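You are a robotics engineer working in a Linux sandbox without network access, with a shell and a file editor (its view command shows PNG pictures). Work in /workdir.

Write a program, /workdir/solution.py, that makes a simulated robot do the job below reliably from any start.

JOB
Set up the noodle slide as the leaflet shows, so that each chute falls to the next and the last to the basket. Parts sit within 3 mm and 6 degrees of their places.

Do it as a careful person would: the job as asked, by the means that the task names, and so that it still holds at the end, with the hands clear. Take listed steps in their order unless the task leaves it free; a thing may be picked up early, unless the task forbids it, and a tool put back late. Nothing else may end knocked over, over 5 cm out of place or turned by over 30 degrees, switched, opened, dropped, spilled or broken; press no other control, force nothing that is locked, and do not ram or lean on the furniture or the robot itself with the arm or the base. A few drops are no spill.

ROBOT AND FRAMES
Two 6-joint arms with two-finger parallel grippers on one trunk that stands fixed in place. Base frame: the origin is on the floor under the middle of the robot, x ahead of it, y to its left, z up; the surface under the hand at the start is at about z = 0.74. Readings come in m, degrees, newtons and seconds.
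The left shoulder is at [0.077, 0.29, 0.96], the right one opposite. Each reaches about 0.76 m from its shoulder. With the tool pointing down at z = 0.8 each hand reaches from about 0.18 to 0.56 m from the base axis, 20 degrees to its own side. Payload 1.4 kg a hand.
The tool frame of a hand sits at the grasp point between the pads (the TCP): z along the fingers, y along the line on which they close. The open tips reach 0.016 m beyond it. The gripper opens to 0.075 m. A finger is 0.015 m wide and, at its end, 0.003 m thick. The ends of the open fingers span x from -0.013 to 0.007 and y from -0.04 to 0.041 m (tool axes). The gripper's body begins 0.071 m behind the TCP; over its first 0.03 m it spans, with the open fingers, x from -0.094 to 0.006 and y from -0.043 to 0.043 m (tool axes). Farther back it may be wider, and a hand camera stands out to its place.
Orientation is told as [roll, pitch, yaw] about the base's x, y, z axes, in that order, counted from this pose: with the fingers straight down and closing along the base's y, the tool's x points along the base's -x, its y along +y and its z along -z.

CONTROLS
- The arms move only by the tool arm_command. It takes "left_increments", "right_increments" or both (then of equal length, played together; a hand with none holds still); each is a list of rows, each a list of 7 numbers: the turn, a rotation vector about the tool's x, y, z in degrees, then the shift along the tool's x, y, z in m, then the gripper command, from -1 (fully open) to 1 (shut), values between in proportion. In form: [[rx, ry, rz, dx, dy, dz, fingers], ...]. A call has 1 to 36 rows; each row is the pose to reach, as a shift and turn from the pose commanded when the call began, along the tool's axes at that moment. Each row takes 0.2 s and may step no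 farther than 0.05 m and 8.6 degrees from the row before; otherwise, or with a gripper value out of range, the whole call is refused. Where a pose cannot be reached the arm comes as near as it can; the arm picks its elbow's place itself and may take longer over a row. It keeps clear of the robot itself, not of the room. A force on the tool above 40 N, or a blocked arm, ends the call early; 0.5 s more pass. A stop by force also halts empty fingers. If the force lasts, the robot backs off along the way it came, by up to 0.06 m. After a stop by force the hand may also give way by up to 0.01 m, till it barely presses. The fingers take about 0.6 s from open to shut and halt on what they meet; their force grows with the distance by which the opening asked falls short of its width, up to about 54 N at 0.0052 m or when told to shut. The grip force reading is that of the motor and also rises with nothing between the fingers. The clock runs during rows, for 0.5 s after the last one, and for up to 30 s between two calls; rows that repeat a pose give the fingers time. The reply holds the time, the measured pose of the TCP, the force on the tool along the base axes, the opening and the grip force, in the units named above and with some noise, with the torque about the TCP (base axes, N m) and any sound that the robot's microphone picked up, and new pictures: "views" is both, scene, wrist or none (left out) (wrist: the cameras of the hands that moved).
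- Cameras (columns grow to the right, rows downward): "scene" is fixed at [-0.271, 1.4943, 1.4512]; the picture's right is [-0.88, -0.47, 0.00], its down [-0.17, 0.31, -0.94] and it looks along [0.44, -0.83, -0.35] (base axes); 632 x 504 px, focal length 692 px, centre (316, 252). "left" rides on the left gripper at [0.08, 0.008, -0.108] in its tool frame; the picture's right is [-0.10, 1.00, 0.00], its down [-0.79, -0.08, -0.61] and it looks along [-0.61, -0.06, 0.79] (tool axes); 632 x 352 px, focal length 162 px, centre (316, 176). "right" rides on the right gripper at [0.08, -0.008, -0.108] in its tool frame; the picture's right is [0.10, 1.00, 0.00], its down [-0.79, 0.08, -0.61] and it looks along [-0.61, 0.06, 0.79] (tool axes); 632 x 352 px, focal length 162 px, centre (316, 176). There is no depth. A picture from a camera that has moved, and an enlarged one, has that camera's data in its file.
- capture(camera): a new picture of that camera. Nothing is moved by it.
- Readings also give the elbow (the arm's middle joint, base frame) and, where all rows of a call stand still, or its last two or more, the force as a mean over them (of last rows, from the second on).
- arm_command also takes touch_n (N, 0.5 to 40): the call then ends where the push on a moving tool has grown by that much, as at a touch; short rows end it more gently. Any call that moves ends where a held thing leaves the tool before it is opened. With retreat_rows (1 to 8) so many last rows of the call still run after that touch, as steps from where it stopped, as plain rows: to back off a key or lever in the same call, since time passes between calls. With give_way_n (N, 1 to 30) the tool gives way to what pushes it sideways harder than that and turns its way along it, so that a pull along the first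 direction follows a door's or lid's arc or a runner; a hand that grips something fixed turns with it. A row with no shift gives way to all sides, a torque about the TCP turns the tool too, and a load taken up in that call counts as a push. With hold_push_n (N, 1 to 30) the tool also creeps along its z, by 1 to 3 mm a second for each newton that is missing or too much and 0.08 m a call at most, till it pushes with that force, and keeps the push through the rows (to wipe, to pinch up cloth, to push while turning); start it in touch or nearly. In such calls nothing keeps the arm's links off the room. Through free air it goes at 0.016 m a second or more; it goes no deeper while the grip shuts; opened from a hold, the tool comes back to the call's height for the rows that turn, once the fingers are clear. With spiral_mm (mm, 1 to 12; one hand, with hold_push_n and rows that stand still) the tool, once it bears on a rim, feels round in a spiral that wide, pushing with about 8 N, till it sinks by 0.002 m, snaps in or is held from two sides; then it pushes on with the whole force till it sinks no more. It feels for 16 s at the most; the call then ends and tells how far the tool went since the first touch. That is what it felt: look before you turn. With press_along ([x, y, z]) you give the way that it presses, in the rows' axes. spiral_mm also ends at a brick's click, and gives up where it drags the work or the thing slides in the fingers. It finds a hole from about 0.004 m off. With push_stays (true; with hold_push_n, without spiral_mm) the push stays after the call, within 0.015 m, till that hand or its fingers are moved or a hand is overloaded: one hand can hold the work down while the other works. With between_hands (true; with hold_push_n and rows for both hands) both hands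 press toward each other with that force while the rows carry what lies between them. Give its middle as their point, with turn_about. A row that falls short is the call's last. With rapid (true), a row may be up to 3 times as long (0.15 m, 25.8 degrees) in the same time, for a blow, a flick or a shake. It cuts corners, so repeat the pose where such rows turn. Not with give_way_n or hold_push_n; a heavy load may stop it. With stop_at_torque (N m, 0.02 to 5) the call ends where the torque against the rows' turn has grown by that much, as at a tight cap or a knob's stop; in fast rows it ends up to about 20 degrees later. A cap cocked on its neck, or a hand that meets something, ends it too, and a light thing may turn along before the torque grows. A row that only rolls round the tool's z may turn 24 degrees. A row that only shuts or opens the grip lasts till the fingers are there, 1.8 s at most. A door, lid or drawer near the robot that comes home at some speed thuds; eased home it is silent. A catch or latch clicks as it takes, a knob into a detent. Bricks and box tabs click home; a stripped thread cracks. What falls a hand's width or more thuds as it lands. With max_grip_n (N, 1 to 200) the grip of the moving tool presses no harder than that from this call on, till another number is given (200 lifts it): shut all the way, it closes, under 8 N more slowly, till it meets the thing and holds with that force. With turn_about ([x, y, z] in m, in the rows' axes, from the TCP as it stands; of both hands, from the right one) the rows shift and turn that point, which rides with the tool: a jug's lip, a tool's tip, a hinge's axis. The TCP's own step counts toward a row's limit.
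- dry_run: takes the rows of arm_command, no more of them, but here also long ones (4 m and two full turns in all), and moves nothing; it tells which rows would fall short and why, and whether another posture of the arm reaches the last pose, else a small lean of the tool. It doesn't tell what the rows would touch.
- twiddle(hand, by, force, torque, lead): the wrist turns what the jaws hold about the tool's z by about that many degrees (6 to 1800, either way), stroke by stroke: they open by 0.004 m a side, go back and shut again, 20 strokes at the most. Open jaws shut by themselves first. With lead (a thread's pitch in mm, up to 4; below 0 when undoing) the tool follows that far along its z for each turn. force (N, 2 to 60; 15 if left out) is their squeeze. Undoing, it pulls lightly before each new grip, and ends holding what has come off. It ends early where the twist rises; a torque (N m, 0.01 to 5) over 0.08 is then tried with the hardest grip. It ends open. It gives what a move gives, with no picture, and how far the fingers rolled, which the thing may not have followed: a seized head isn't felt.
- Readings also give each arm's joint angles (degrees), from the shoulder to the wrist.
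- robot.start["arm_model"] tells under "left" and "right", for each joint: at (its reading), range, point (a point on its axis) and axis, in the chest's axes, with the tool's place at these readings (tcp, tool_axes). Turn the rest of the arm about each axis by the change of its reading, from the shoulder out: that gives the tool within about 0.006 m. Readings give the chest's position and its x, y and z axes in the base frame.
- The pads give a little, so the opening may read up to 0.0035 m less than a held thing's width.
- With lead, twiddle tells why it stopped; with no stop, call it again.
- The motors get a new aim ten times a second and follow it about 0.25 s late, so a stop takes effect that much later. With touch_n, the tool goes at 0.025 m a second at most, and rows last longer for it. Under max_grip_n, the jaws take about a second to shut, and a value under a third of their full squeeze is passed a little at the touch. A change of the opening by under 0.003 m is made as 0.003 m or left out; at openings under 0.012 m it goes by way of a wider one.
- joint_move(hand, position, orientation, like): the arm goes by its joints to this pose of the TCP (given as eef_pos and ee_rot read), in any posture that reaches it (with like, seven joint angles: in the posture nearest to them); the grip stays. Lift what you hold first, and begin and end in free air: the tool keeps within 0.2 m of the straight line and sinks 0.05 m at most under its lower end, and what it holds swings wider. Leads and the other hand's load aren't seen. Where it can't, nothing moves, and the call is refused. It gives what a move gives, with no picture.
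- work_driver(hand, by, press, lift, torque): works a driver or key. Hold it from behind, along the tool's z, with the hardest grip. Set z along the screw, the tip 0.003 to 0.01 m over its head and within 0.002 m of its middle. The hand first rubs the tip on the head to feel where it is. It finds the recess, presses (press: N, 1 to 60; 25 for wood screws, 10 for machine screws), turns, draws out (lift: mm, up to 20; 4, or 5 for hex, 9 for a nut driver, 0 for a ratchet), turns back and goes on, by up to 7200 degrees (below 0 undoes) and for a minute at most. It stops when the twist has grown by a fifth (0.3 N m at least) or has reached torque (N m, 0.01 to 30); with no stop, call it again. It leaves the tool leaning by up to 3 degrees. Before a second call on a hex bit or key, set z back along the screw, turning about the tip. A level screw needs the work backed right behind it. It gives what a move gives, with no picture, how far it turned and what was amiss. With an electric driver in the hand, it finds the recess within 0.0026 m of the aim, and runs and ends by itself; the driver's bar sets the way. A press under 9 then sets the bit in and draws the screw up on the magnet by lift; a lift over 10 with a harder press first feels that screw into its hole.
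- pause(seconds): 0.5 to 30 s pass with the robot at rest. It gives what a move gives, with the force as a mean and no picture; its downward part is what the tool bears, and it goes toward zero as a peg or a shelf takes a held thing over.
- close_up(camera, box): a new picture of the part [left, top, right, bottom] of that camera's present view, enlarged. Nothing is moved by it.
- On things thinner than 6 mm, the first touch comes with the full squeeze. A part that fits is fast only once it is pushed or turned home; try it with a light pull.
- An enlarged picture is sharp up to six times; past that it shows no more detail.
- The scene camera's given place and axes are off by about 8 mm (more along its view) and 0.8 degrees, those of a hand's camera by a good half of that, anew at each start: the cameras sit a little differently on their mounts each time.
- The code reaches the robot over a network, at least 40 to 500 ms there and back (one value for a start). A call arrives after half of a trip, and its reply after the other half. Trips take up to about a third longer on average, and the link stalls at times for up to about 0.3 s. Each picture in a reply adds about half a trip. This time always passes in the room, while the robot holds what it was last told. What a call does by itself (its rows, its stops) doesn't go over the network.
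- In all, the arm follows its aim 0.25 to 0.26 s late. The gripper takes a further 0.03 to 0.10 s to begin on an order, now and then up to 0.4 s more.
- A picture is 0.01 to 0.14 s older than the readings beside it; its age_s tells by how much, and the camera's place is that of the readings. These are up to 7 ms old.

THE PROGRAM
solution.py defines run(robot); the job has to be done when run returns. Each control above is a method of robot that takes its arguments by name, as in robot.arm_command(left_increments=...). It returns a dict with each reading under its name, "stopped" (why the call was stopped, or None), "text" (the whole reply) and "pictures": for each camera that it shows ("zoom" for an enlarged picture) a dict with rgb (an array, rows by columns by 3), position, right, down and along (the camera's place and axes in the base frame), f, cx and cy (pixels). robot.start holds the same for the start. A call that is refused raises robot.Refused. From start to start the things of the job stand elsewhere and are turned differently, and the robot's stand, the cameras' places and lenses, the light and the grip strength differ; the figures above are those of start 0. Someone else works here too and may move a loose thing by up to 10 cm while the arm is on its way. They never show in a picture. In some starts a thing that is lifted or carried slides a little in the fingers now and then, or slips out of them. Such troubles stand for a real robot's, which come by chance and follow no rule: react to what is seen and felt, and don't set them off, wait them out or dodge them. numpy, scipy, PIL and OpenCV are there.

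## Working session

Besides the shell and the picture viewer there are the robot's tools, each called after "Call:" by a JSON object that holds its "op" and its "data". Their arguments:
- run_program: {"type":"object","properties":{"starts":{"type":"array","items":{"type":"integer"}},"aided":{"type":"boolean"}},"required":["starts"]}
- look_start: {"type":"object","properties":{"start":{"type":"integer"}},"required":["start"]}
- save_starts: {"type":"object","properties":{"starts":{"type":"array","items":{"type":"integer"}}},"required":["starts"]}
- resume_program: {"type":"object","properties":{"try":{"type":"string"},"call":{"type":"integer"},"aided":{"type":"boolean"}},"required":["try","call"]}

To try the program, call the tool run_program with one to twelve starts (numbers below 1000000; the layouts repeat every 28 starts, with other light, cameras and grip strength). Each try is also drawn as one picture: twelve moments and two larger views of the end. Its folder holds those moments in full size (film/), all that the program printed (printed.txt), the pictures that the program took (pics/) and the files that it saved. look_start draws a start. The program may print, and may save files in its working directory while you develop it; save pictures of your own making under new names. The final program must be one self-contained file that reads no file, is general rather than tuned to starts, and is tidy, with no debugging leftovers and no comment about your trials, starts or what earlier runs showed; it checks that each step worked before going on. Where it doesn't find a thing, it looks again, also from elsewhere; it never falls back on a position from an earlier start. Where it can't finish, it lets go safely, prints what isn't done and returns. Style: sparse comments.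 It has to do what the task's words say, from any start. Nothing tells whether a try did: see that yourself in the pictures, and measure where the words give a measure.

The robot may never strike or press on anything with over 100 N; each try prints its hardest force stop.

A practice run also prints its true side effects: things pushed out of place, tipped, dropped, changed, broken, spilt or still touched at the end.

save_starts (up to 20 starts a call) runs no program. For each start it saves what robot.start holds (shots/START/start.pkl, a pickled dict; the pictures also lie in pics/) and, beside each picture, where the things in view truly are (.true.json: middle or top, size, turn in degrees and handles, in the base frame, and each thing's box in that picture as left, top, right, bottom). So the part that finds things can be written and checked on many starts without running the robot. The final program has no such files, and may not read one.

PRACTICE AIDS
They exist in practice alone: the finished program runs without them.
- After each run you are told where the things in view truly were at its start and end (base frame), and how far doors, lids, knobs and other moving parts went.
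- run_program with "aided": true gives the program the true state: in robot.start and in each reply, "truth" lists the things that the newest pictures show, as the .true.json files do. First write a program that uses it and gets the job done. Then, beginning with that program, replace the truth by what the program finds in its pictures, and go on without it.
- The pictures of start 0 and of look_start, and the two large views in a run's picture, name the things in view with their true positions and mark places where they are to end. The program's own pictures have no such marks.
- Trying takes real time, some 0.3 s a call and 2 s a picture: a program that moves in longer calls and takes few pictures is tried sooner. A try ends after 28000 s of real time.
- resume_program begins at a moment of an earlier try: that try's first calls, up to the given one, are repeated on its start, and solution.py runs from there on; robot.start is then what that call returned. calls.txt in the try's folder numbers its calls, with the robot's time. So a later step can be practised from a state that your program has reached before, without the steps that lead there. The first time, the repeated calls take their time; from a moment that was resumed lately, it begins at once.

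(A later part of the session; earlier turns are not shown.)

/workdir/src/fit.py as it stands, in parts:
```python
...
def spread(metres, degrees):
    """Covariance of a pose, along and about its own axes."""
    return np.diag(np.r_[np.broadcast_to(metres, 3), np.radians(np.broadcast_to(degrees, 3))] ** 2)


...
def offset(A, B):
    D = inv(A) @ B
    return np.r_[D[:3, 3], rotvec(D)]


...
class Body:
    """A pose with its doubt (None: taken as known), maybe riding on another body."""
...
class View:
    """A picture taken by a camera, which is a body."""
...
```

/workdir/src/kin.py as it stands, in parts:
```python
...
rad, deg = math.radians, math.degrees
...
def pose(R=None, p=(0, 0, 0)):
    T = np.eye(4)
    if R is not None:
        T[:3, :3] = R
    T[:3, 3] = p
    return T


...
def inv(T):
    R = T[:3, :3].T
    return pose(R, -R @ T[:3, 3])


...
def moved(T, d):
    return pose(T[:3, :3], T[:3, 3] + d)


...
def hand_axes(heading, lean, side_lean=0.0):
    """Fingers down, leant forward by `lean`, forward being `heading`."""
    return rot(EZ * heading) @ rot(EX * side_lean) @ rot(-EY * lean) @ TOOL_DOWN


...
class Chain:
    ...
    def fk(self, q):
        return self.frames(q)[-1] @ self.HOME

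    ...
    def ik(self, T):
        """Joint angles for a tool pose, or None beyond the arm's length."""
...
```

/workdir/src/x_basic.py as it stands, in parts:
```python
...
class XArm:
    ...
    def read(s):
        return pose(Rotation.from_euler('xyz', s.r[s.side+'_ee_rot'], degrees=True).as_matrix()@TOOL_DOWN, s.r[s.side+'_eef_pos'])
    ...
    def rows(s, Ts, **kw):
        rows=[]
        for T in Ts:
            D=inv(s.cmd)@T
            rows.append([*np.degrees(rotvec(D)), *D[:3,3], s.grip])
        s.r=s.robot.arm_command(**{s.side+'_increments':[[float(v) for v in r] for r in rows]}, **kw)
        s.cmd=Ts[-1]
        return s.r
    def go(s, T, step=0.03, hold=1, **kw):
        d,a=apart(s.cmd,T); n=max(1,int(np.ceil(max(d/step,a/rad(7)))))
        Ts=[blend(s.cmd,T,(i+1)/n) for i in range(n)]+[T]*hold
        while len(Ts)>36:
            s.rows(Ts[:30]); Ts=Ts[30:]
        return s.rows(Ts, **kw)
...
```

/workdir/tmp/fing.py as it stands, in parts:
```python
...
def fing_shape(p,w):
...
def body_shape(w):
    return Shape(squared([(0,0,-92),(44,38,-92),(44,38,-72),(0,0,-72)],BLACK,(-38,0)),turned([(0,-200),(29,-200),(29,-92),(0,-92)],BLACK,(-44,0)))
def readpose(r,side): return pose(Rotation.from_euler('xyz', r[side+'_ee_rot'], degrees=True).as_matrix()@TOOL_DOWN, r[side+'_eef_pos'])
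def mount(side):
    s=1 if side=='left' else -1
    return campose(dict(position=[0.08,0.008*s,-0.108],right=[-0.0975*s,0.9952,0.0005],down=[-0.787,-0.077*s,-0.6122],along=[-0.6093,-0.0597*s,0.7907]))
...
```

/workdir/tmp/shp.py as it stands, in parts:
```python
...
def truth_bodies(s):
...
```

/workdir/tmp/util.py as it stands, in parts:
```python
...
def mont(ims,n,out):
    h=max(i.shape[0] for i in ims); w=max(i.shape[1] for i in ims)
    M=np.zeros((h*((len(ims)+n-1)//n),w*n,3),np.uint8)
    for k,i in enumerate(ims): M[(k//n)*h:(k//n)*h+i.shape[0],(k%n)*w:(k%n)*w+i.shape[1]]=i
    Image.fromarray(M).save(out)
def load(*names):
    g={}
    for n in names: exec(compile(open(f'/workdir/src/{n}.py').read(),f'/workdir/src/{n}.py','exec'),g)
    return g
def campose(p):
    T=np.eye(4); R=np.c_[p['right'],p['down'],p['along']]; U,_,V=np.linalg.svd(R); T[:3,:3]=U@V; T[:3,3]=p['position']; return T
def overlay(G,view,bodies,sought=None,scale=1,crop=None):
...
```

View /workdir/tmp/a.png

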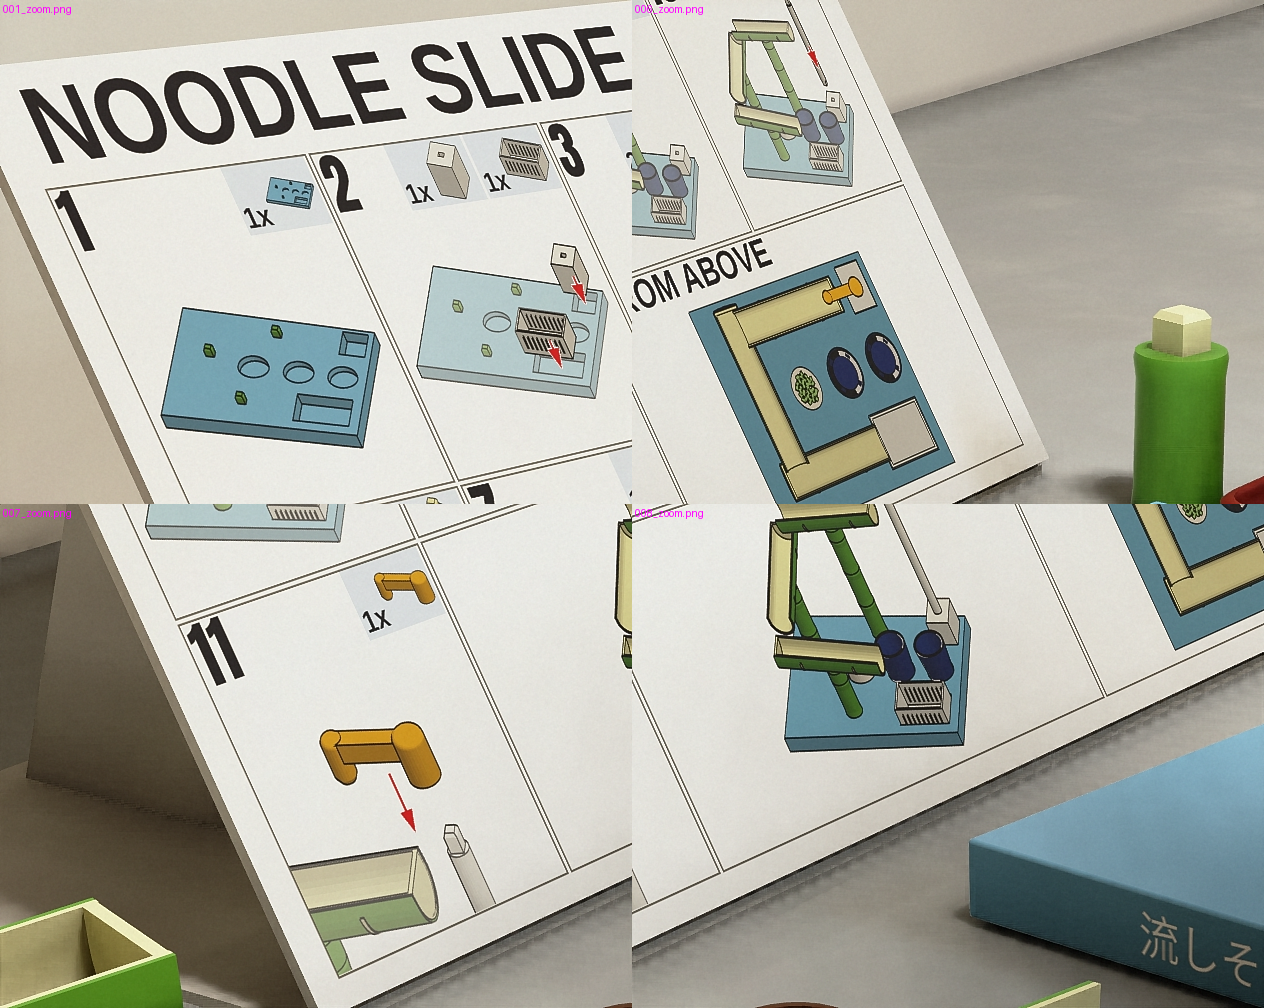

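```bash
cd /workdir/tmp; cat > v1.py <<'E'
from fing import *
log=pickle.load(open(glob.glob('/workdir/runs/005*/log2.pkl')[0],'rb'))
ims=[]
for l in log:
    if l[0] in('chute','parts'):
        print(l[0],l[1],l[2][l[1]+'_eef_pos'],l[2][l[1]+'_ee_rot'],len(l[3]))
P=[l for l in log if l[0]=='parts']
ims=[P[0][3][0],P[1][3][1],P[2][3][2],P[2][3][3],P[3][3][3],P[1][3][3]]
mont([z['pictures']['zoom']['rgb'] for z in ims],2,'a.png')
E
python v1.py; python -c "
import json
for t in json.load(open('/workdir/shots/11/pics/000_scene.true.json'))['things']: print(t)" | head -4
```

```text
chute left [0.4496, 0.3, 0.8816] [0.5, -19.7, 0.9] 3
chute left [0.4716, 0.3969, 0.8808] [0.6, -10.3, -79.3] 3
chute left [0.4602, 0.2191, 0.8811] [-0.5, -9.8, 69.2] 3
chute left [0.4394, 0.4181, 0.8709] [0.3, -19.2, 21.0] 3
chute left [0.3874, 0.3594, 0.8379] [0.0, -38.7, 0.8] 3
parts right [0.369, -0.4034, 0.85] [-0.4, -29.2, 0.2] 6
parts right [0.3812, -0.2387, 0.8719] [0.5, -30.4, 0.6] 6
parts right [0.5016, -0.2206, 0.8898] [-0.3, -30.5, 29.4] 6
parts right [0.5014, -0.2184, 0.8915] [0.5, -25.2, -29.4] 6
parts right [0.4384, -0.3306, 0.9165] [-0.4, -29.5, -0.9] 6
{'name': 'noodle slide base', 'centre': [0.498, 0.027, 0.757], 'size': [0.3, 0.236, 0.034], 'yaw': -90.0, 'tilt': 0, 'foot_top_z': [0.74, 0.774], 'box': [209, 248, 385, 332]}
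{'name': 'post piece', 'centre': [0.436, -0.181, 0.776], 'size': [0.027, 0.027, 0.062], 'yaw': -90.0, 'tilt': 0, 'foot_top_z': [0.745, 0.807], 'box': [340, 215, 356, 249]}
{'name': 'bamboo chute', 'centre': [0.443, 0.306, 0.77], 'size': [0.172, 0.04, 0.051], 'yaw': -90.0, 'tilt': 0, 'foot_top_z': [0.745, 0.796], 'box': [311, 318, 353, 399]}
{'name': 'post piece', 'centre': [0.584, -0.301, 0.776], 'size': [0.027, 0.027, 0.062], 'yaw': -64.0, 'tilt': 0, 'foot_top_z': [0.745, 0.807], 'box': [269, 200, 283, 218]}
```

View /workdir/tmp/a.png

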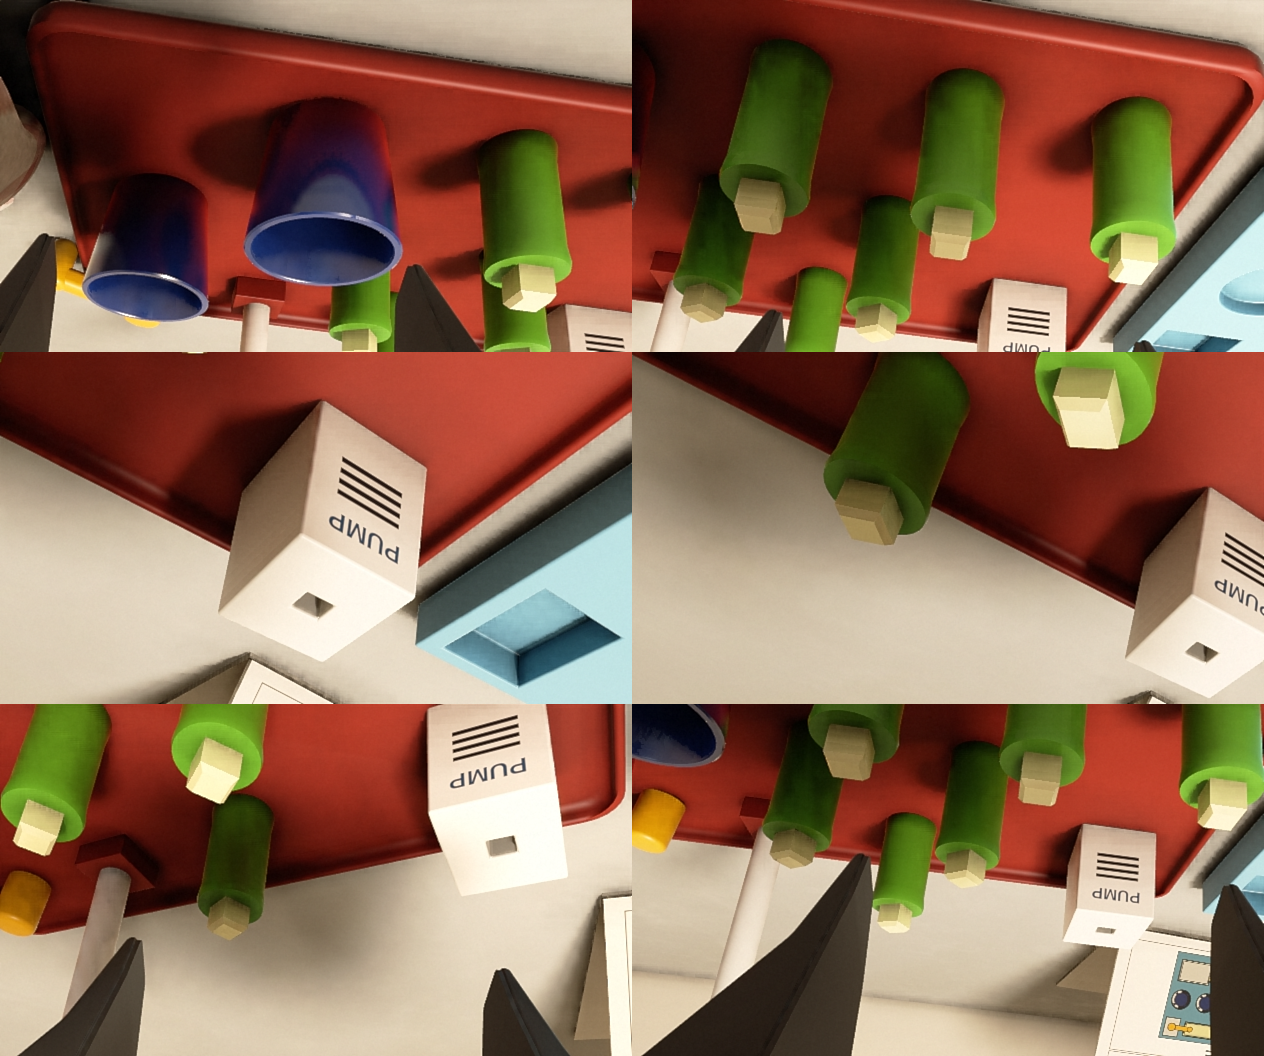

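```bash
cd /workdir/tmp; cat > v2.py <<'E'
from fing import *
PFf=pickle.load(open('PF.pkl','rb')); FS=fing_shape(PFf,75); Bd=body_shape(75)
log=pickle.load(open(glob.glob('/workdir/runs/005*/log2.pkl')[0],'rb'))
b11=truth_bodies(11)
for b in b11: b.doubt=None
ims=[]
for l in log:
    if l[0] in('chute','parts'):
        side=l[1]; p=l[2]['pictures'][side]; cam=Body(campose(p),spread(.008,3))
        f=Body(inv(mount(side)),None,FS,cam); bd=Body(np.eye(4),None,Bd,f); v=View(p,cam)
        t=time.time()
        fit([v],b11+[f,bd],b11,(24,12,6,4)); vs=[View(z['pictures']['zoom'],cam,v.grey) for z in l[3]]
        m1=np.round([b.match for b in b11 if b.seen>30],2)
        fit(vs,b11+[f,bd],b11,(30,16,8,4))
        print(side,(offset(campose(p),cam.T)*[1000,1000,1000,57.3,57.3,57.3]).round(1),m1,np.round([b.match for b in b11 if b.seen>50],2),round(time.time()-t,1))
        ims.append(overlay(G,vs[1 if side=='right' else 0],b11+[f,bd]))
mont([ims[i] for i in (0,1,4,5,6,7)],2,'a.png')
E
python v2.py
```

```text
left [ 1.2 -4.4  6.2 -3.3  1.1 -0.3] [0.86 0.97 0.81 0.63 0.85 0.89 0.98] [0.54 0.91 0.79 0.46 0.89 0.62] 0.8
left [-7.4  0.5  6.6  0.3  2.9  2.3] [0.69 0.82 0.75 0.73 1.   1.  ] [0.8  0.63 0.66 0.63 0.98 1.  ] 0.8
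left [ 2.2  0.4  7.8 -1.1 -1.1 -3. ] [0.99 0.93 0.69 0.87 0.97] [1.   0.53 0.62 0.69 0.9  0.73] 0.7
left [ 2.5 -6.2  8.3 -3.4  0.8 -0.8] [0.87 0.86 0.78 0.71 0.63 0.81] [0.43 0.69 0.56 0.29 0.57 0.77] 0.8
left [ 0.6 -1.8  4.6 -3.5  1.5  0.3] [0.83 0.85 0.91 0.96 0.88 1.  ] [0.66 0.74 0.83 0.84 0.91 0.6 ] 0.8
right [-2.3 -6.2  5.2 -0.4  0.3 -2.7] [0.75 0.48 0.67 0.49 0.58 0.78 0.72 0.93 0.87] [0.58 0.25 0.83 0.34 0.39 0.31 0.41 0.7  0.46 0.56 0.52] 1.7
right [-1.5 -6.5  5.3 -0.6  0.4 -2.7] [0.84 0.7  0.73 0.83 0.81 0.79 0.76 0.84 0.88 0.73 0.9  0.92] [0.54 0.42 0.55 0.59 0.45 0.44 0.37 0.23 0.37 0.73 0.6 ] 1.7
right [ 0.5 -5.4  6.   0.1  0.4 -3.5] [0.76 0.51 0.76 0.7  0.84 0.87 0.72 0.75 0.89 0.92 0.73] [0.51 0.28 0.31 0.54 0.37 0.31 0.53 0.37] 1.0
right [-2.7 -7.4  5.4 -1.1  0.8 -1.9] [0.95 0.71 0.8  0.98 0.57 0.96 0.75 0.76 1.   0.72] [0.89 0.43 0.46 0.3  0.36 0.18 0.28 0.44 0.21 0.81 0.62] 1.2
right [-2.6 -7.5  4.9 -0.7  0.8 -2.8] [0.77 0.55 0.84 0.67 0.8  0.73 0.82 0.89 0.74 0.69 0.93 0.86] [0.48 0.17 0.48 0.23 0.43 0.17 0.51 0.32 0.24 0.63 0.59] 1.3
```

View /workdir/tmp/a.png

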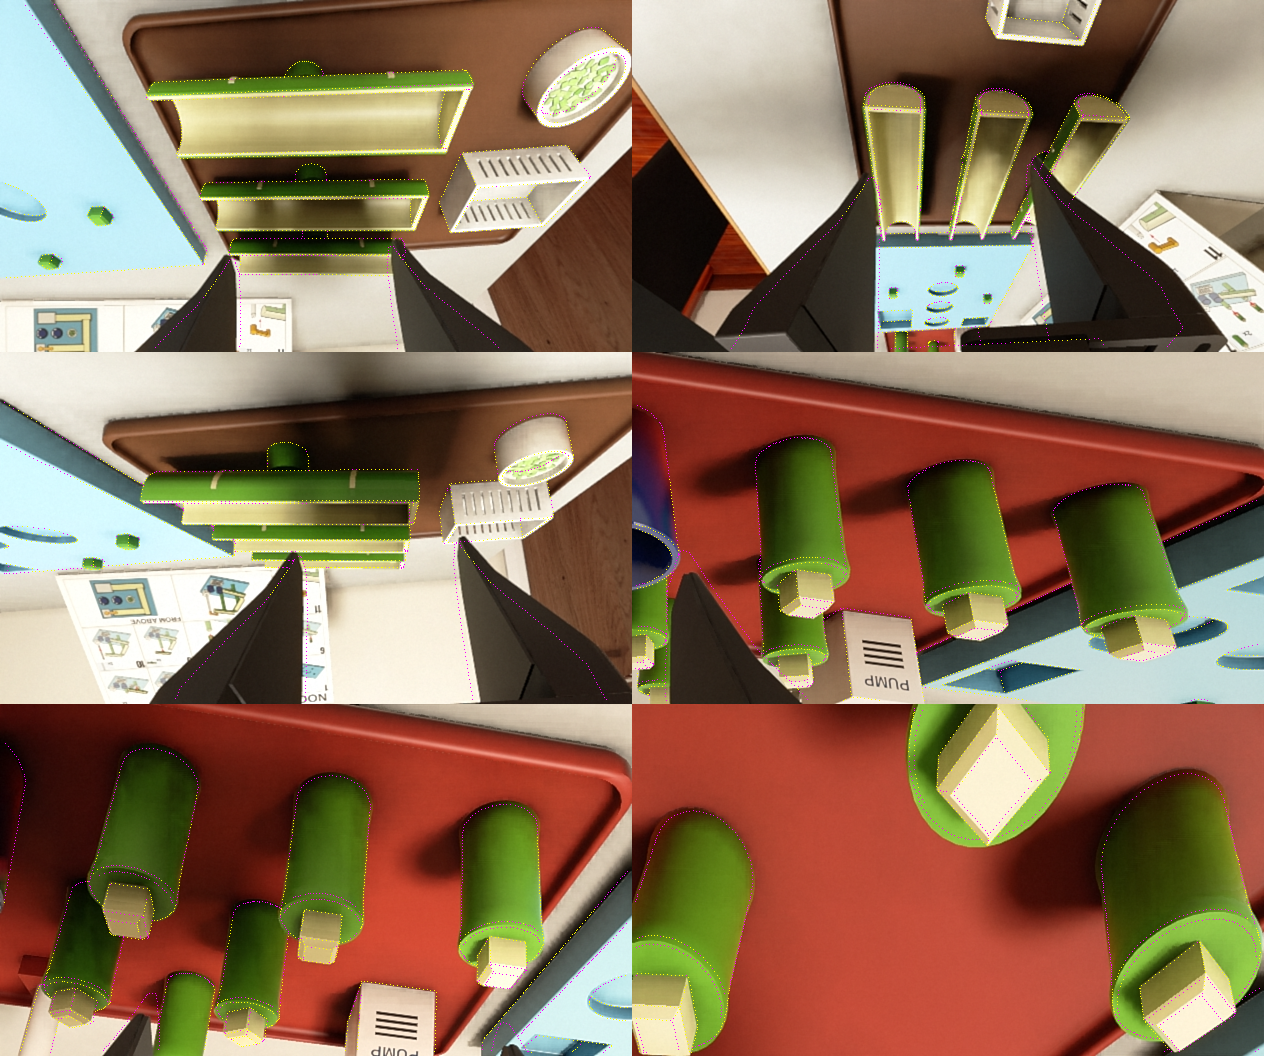

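```bash
cd /workdir; cat > src/x3.py <<'E'

def run(robot):
    log=[]
    for side,T0 in (('right',pose(hand_axes(rad(20),rad(30)),(0.50,-0.12,0.90))),('left',pose(hand_axes(rad(-30),0),(0.40,0.2,0.88)))):
        A=XArm(robot,side)
        r=A.go(T0,hold=0); q0=A.ch.ik(T0)
        def rec(tag,qc): log.append((side,tag,A.r['time_s'],qc.copy(),A.q(),A.read(),A.cmd.copy(),A.r[side+'_ft_force']))
        rec('go',q0)
        for s in (0.5,0.5,0.5,1,2,4):
            A.r=robot.pause(seconds=s); rec('pause',q0)
        seq=np.r_[np.arange(0,2,.25),np.arange(2,-2,-.25),np.arange(-2,0.1,.25)]
        for d in seq:
            q=q0+rad(1)*d*np.array([1,1,-1,1,1,1]); A.rows([A.ch.fk(q)]); rec('tri',q)
        for s in (0.5,1,4):
            A.r=robot.pause(seconds=s); rec('pause',q)
        rng=np.random.default_rng(0)
        for k in range(30):
            q=q0+rad(1)*rng.normal(size=6)*(1.5 if k<15 else 0.6); A.rows([A.ch.fk(q)]*2); rec('rnd',q)
        A.go(moved(T0,[-0.1,0.15*A.ch.sign,0.1]))
    print(A.r['text'])
    pickle.dump(log,open('log3.pkl','wb'))
E
cat src/kin.py src/x_basic.py src/x3.py > solution.py
```

```text
(no output)
```

Call:
{"op": "run_program", "data": {"starts": [0]}}

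```text
start 0: the program crashed; ended at 63 s after 46 calls; force stops 0; side effects: none; picture: runs/006_start0/film.png
truly, at the start (base frame, m): noodle slide base middle [0.499, 0.03, 0.757], turned -91.0 degrees; post piece middle [0.439, -0.18, 0.776], turned -90.0 degrees; bamboo chute middle [0.458, 0.307, 0.77], turned -92.0 degrees; post piece middle [0.577, -0.424, 0.776], turned -47.0 degrees; post piece middle [0.439, -0.24, 0.776], turned -90.0 degrees; bamboo chute middle [0.532, 0.304, 0.77], turned -92.0 degrees; post piece middle [0.503, -0.171, 0.776], turned 114.0 degrees; post piece middle [0.439, -0.3, 0.776], turned -90.0 degrees; post piece middle [0.514, -0.267, 0.776], turned -131.0 degrees; bamboo chute middle [0.689, 0.356, 0.765], turned -10.0 degrees; dipping cup middle [0.445, -0.37, 0.77], turned -90.0 degrees; dipping cup middle [0.507, -0.432, 0.77], turned -90.0 degrees; noodle basket middle [0.554, 0.471, 0.764], turned -92.0 degrees; spring onion dish middle [0.469, 0.474, 0.757], turned -92.0 degrees; water pump middle [0.583, -0.19, 0.77], turned -90.0 degrees; riser pipe middle [0.592, -0.375, 0.848], turned -90.0 degrees
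truly, at the end (base frame, m): noodle slide base middle [0.499, 0.03, 0.757], turned -91.0 degrees; post piece middle [0.439, -0.18, 0.776], turned -90.0 degrees; bamboo chute middle [0.458, 0.307, 0.77], turned -92.0 degrees; post piece middle [0.577, -0.424, 0.776], turned -47.0 degrees; post piece middle [0.439, -0.24, 0.776], turned -90.0 degrees; bamboo chute middle [0.532, 0.304, 0.77], turned -92.0 degrees; post piece middle [0.503, -0.171, 0.776], turned 114.0 degrees; post piece middle [0.439, -0.3, 0.776], turned -90.0 degrees; post piece middle [0.514, -0.267, 0.776], turned -131.0 degrees; bamboo chute middle [0.689, 0.356, 0.765], turned -10.0 degrees; dipping cup middle [0.445, -0.37, 0.77], turned -90.0 degrees; dipping cup middle [0.507, -0.432, 0.77], turned -90.0 degrees; noodle basket middle [0.554, 0.471, 0.764], turned -92.0 degrees; spring onion dish middle [0.469, 0.474, 0.757], turned -92.0 degrees; water pump middle [0.583, -0.19, 0.77], turned -90.0 degrees; riser pipe middle [0.592, -0.375, 0.848], turned -90.0 degrees
Traceback (most recent call last):
  File "solution.py", line 205, in run
    q=q0+rad(1)*rng.normal(size=6)*(1.5 if k<15 else 0.6); A.rows([A.ch.fk(q)]*2); rec('rnd',q)
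                                                           ~~~~~~^^^^^^^^^^^^^^^^
  File "solution.py", line 171, in rows
    s.r=s.robot.arm_command(**{s.side+'_increments':[[float(v) for v in r] for r in rows]}, **kw)
        ~~~~~~~~~~~~~~~~~~~^^^^^^^^^^^^^^^^^^^^^^^^^^^^^^^^^^^^^^^^^^^^^^^^^^^^^^^^^^^^^^^^^^^^^^
Refused: row 1 steps farther than a row can; nothing moved
```

```bash
cd /workdir; sed -i 's/A.rows(\[A.ch.fk(q)\]\*2); rec/A.go(A.ch.fk(q)); rec/' src/x3.py; cat src/kin.py src/x_basic.py src/x3.py > solution.py
```

```text
(no output)
```

Call:
{"op": "run_program", "data": {"starts": [0], "aided": true}}

```text
start 0: the program ran to its end; ended at 200 s after 148 calls; force stops 0; side effects: none; picture: runs/007_start0/film.png
truly, at the start (base frame, m): noodle slide base middle [0.499, 0.03, 0.757], turned -91.0 degrees; post piece middle [0.439, -0.18, 0.776], turned -90.0 degrees; bamboo chute middle [0.458, 0.307, 0.77], turned -92.0 degrees; post piece middle [0.577, -0.424, 0.776], turned -47.0 degrees; post piece middle [0.439, -0.24, 0.776], turned -90.0 degrees; bamboo chute middle [0.532, 0.304, 0.77], turned -92.0 degrees; post piece middle [0.503, -0.171, 0.776], turned 114.0 degrees; post piece middle [0.439, -0.3, 0.776], turned -90.0 degrees; post piece middle [0.514, -0.267, 0.776], turned -131.0 degrees; bamboo chute middle [0.689, 0.356, 0.765], turned -10.0 degrees; dipping cup middle [0.445, -0.37, 0.77], turned -90.0 degrees; dipping cup middle [0.507, -0.432, 0.77], turned -90.0 degrees; noodle basket middle [0.554, 0.471, 0.764], turned -92.0 degrees; spring onion dish middle [0.469, 0.474, 0.757], turned -92.0 degrees; water pump middle [0.583, -0.19, 0.77], turned -90.0 degrees; riser pipe middle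 [0.592, -0.375, 0.848], turned -90.0 degrees
truly, at the end (base frame, m): noodle slide base middle [0.499, 0.03, 0.757], turned -91.0 degrees; post piece middle [0.439, -0.18, 0.776], turned -90.0 degrees; bamboo chute middle [0.458, 0.307, 0.77], turned -92.0 degrees; post piece middle [0.577, -0.424, 0.776], turned -47.0 degrees; post piece middle [0.439, -0.24, 0.776], turned -90.0 degrees; bamboo chute middle [0.532, 0.304, 0.77], turned -92.0 degrees; post piece middle [0.503, -0.171, 0.776], turned 114.0 degrees; post piece middle [0.439, -0.3, 0.776], turned -90.0 degrees; post piece middle [0.514, -0.267, 0.776], turned -131.0 degrees; bamboo chute middle [0.689, 0.356, 0.765], turned -10.0 degrees; dipping cup middle [0.445, -0.37, 0.77], turned -90.0 degrees; dipping cup middle [0.507, -0.432, 0.77], turned -90.0 degrees; noodle basket middle [0.554, 0.471, 0.764], turned -92.0 degrees; spring onion dish middle [0.469, 0.474, 0.757], turned -92.0 degrees; water pump middle [0.583, -0.19, 0.77], turned -90.0 degrees; riser pipe middle [0.592, -0.375, 0.848], turned -90.0 degrees
time_s: 199.4
left_eef_pos: [0.3032, 0.3498, 0.9775]
left_ee_rot: [0.6, -0.1, -29.5]
left_ft_force: [3.0, 0.5, 1.6]
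left_wrist_torque: [0.03, -0.05, 0.04]
left_width: 0.075
left_grasp_force: 0.1
left_joint angles: [-5.4, 1.9, 0.0, 103.2, 74.5, 90.5, -34.9]
left_elbow: [0.0888, 0.303, 1.224]
right_eef_pos: [0.4008, -0.271, 0.9985]
right_ee_rot: [-0.1, -30.4, 19.6]
right_ft_force: [0.4, -0.3, -0.3]
right_wrist_torque: [0.05, -0.06, -0.02]
right_width: 0.075
right_grasp_force: 0.2
right_joint angles: [2.6, -2.4, 0.0, 105.0, 48.0, 81.6, -14.7]
right_elbow: [0.0689, -0.3, 1.224]
left joints allow a turn about the tool's z of: [80.0, -160.0]
chest position: [-0.0, -0.0, 0.96]
chest axes: [[1.0, 0.0, 0.0], [0.0, 1.0, 0.0], [0.0, 0.0, 1.0]]
```

```bash
cd /workdir/tmp; cat > m1.py <<'E'
from fing import *
for s in range(14):
    st=pickle.load(open(f'/workdir/shots/{s}/start.pkl','rb'))
    o=[]
    for side in('left','right'):
        p=st['pictures'][side]; M=inv(readpose(st,side))@campose(p)
        o.append(f"{side} f={p['f']:.0f} {p['rgb'].shape[:2]} c={p['cx']},{p['cy']} {(offset(mount(side),M)*[1000,1000,1000,57.3,57.3,57.3]).round(1)}")
    print(s,o,st['chest position'],st['chest axes'][0])
print(st.keys()); print({k:v for k,v in p.items() if k!='rgb'})
ims=[cv2.rotate(pickle.load(open(f'/workdir/shots/{s}/start.pkl','rb'))['pictures'][side]['rgb'],cv2.ROTATE_180) for s in (1,3,4,9) for side in('left','right')]
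mont(ims,2,'a.png')
E
python m1.py
```

```text
0 ['left f=162 (352, 632) c=316.0,176.0 [-0.1  0.5  0.   0.1 -0.1  0. ]', 'right f=162 (352, 632) c=316.0,176.0 [ 0.6  0.5  0.8  0.   0.  -0. ]'] [-0.0, -0.0, 0.96] [1.0, 0.0004, 0.0]
1 ['left f=162 (352, 632) c=316.0,176.0 [ 0.2  0.4 -0.4  0.  -0.1 -0. ]', 'right f=162 (352, 632) c=316.0,176.0 [ 0.7 -1.  -0.7  0.  -0.1  0. ]'] [0.0, -0.0001, 0.96] [1.0, 0.0004, 0.0]
2 ['left f=162 (352, 632) c=316.0,176.0 [-0.1  0.3 -0.5 -0.   0.1  0.1]', 'right f=162 (352, 632) c=316.0,176.0 [-0.2 -1.1 -0.8 -0.   0.   0. ]'] [-0.0001, -0.0001, 0.9598] [1.0, 0.0004, 0.0]
3 ['left f=162 (352, 632) c=316.0,176.0 [-0.1  0.8  0.2  0.  -0.  -0.1]', 'right f=162 (352, 632) c=316.0,176.0 [ 0.7  0.9  0.9 -0.  -0.1 -0.1]'] [0.0, 0.0, 0.96] [1.0, 0.0, 0.0]
4 ['left f=162 (352, 632) c=316.0,176.0 [-0.2 -0.1 -0.3 -0.  -0.  -0. ]', 'right f=162 (352, 632) c=316.0,176.0 [-0.9 -1.  -0.4 -0.  -0.  -0. ]'] [0.0, 0.0001, 0.96] [1.0, 0.0, 0.0]
5 ['left f=162 (352, 632) c=316.0,176.0 [ 0.3  0.5 -0.2 -0.   0.   0.1]', 'right f=162 (352, 632) c=316.0,176.0 [ 1.4 -0.5 -0.3 -0.   0.   0. ]'] [0.0001, -0.0001, 0.9599] [1.0, 0.0004, 0.0]
6 ['left f=162 (352, 632) c=316.0,176.0 [-0.4  0.4 -0.7  0.  -0.1 -0. ]', 'right f=162 (352, 632) c=316.0,176.0 [-1.5 -0.   0.2 -0.   0.   0. ]'] [-0.0002, -0.0002, 0.96] [1.0, 0.0, 0.0]
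7 ['left f=162 (352, 632) c=316.0,176.0 [-0.5  0.4 -0.  -0.   0.   0. ]', 'right f=162 (352, 632) c=316.0,176.0 [-1.1  0.9  0.5  0.   0.  -0. ]'] [-0.0001, -0.0001, 0.9599] [1.0, 0.0, 0.0]
8 ['left f=162 (352, 632) c=316.0,176.0 [-0.2 -0.1 -0.1 -0.  -0.  -0.1]', 'right f=162 (352, 632) c=316.0,176.0 [-1.3 -0.6 -0.1  0.  -0.  -0. ]'] [0.0002, 0.0001, 0.96] [1.0, 0.0, 0.0]
9 ['left f=162 (352, 632) c=316.0,176.0 [-0.7  0.4  0.1  0.  -0.1 -0.1]', 'right f=162 (352, 632) c=316.0,176.0 [-0.7  0.5  0.8  0.1 -0.1 -0.1]'] [-0.0, 0.0001, 0.96] [1.0, 0.0004, 0.0]
10 ['left f=162 (352, 632) c=316.0,176.0 [-0.4  0.3 -0.5  0.1  0.  -0. ]', 'right f=162 (352, 632) c=316.0,176.0 [-1.6  0.3  0.4  0.1  0.  -0.1]'] [0.0, 0.0001, 0.96] [1.0, 0.0004, 0.0]
11 ['left f=162 (352, 632) c=316.0,176.0 [-0.2  0.5 -0.3 -0.  -0.  -0.1]', 'right f=162 (352, 632) c=316.0,176.0 [ 0.1 -1.1 -0.6  0.  -0.  -0.1]'] [-0.0, 0.0001, 0.96] [1.0, 0.0004, 0.0]
12 ['left f=162 (352, 632) c=316.0,176.0 [-0.2  0.3 -0.2  0.1  0.   0.1]', 'right f=162 (352, 632) c=316.0,176.0 [-0.5  1.1  0.6  0.1  0.   0. ]'] [0.0001, -0.0001, 0.9599] [1.0, 0.0004, 0.0]
13 ['left f=162 (352, 632) c=316.0,176.0 [-0.1  0.1 -0.4  0.   0.   0.1]', 'right f=162 (352, 632) c=316.0,176.0 [-0.3 -0.9 -0.5  0.  -0.   0.1]'] [0.0002, -0.0001, 0.9601] [1.0, 0.0004, 0.0]
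dict_keys(['stopped', 'text', 'time_s', 'left_eef_pos', 'left_ee_rot', 'left_ft_force', 'left_wrist_torque', 'left_width', 'left_grasp_force', 'left_joint angles', 'left_elbow', 'right_eef_pos', 'right_ee_rot', 'right_ft_force', 'right_wrist_torque', 'right_width', 'right_grasp_force', 'right_joint angles', 'right_elbow', 'chest position', 'chest axes', 'pictures', 'arm_model'])
{'position': array([ 0.1557, -0.4929,  1.097 ]), 'right': array([-0.0893,  0.996 , -0.0045]), 'down': array([0.7919, 0.0738, 0.6061]), 'along': array([ 0.604 ,  0.0506, -0.7953]), 'f': 162.1, 'cx': 316.0, 'cy': 176.0, 'age_s': 0.032}
```

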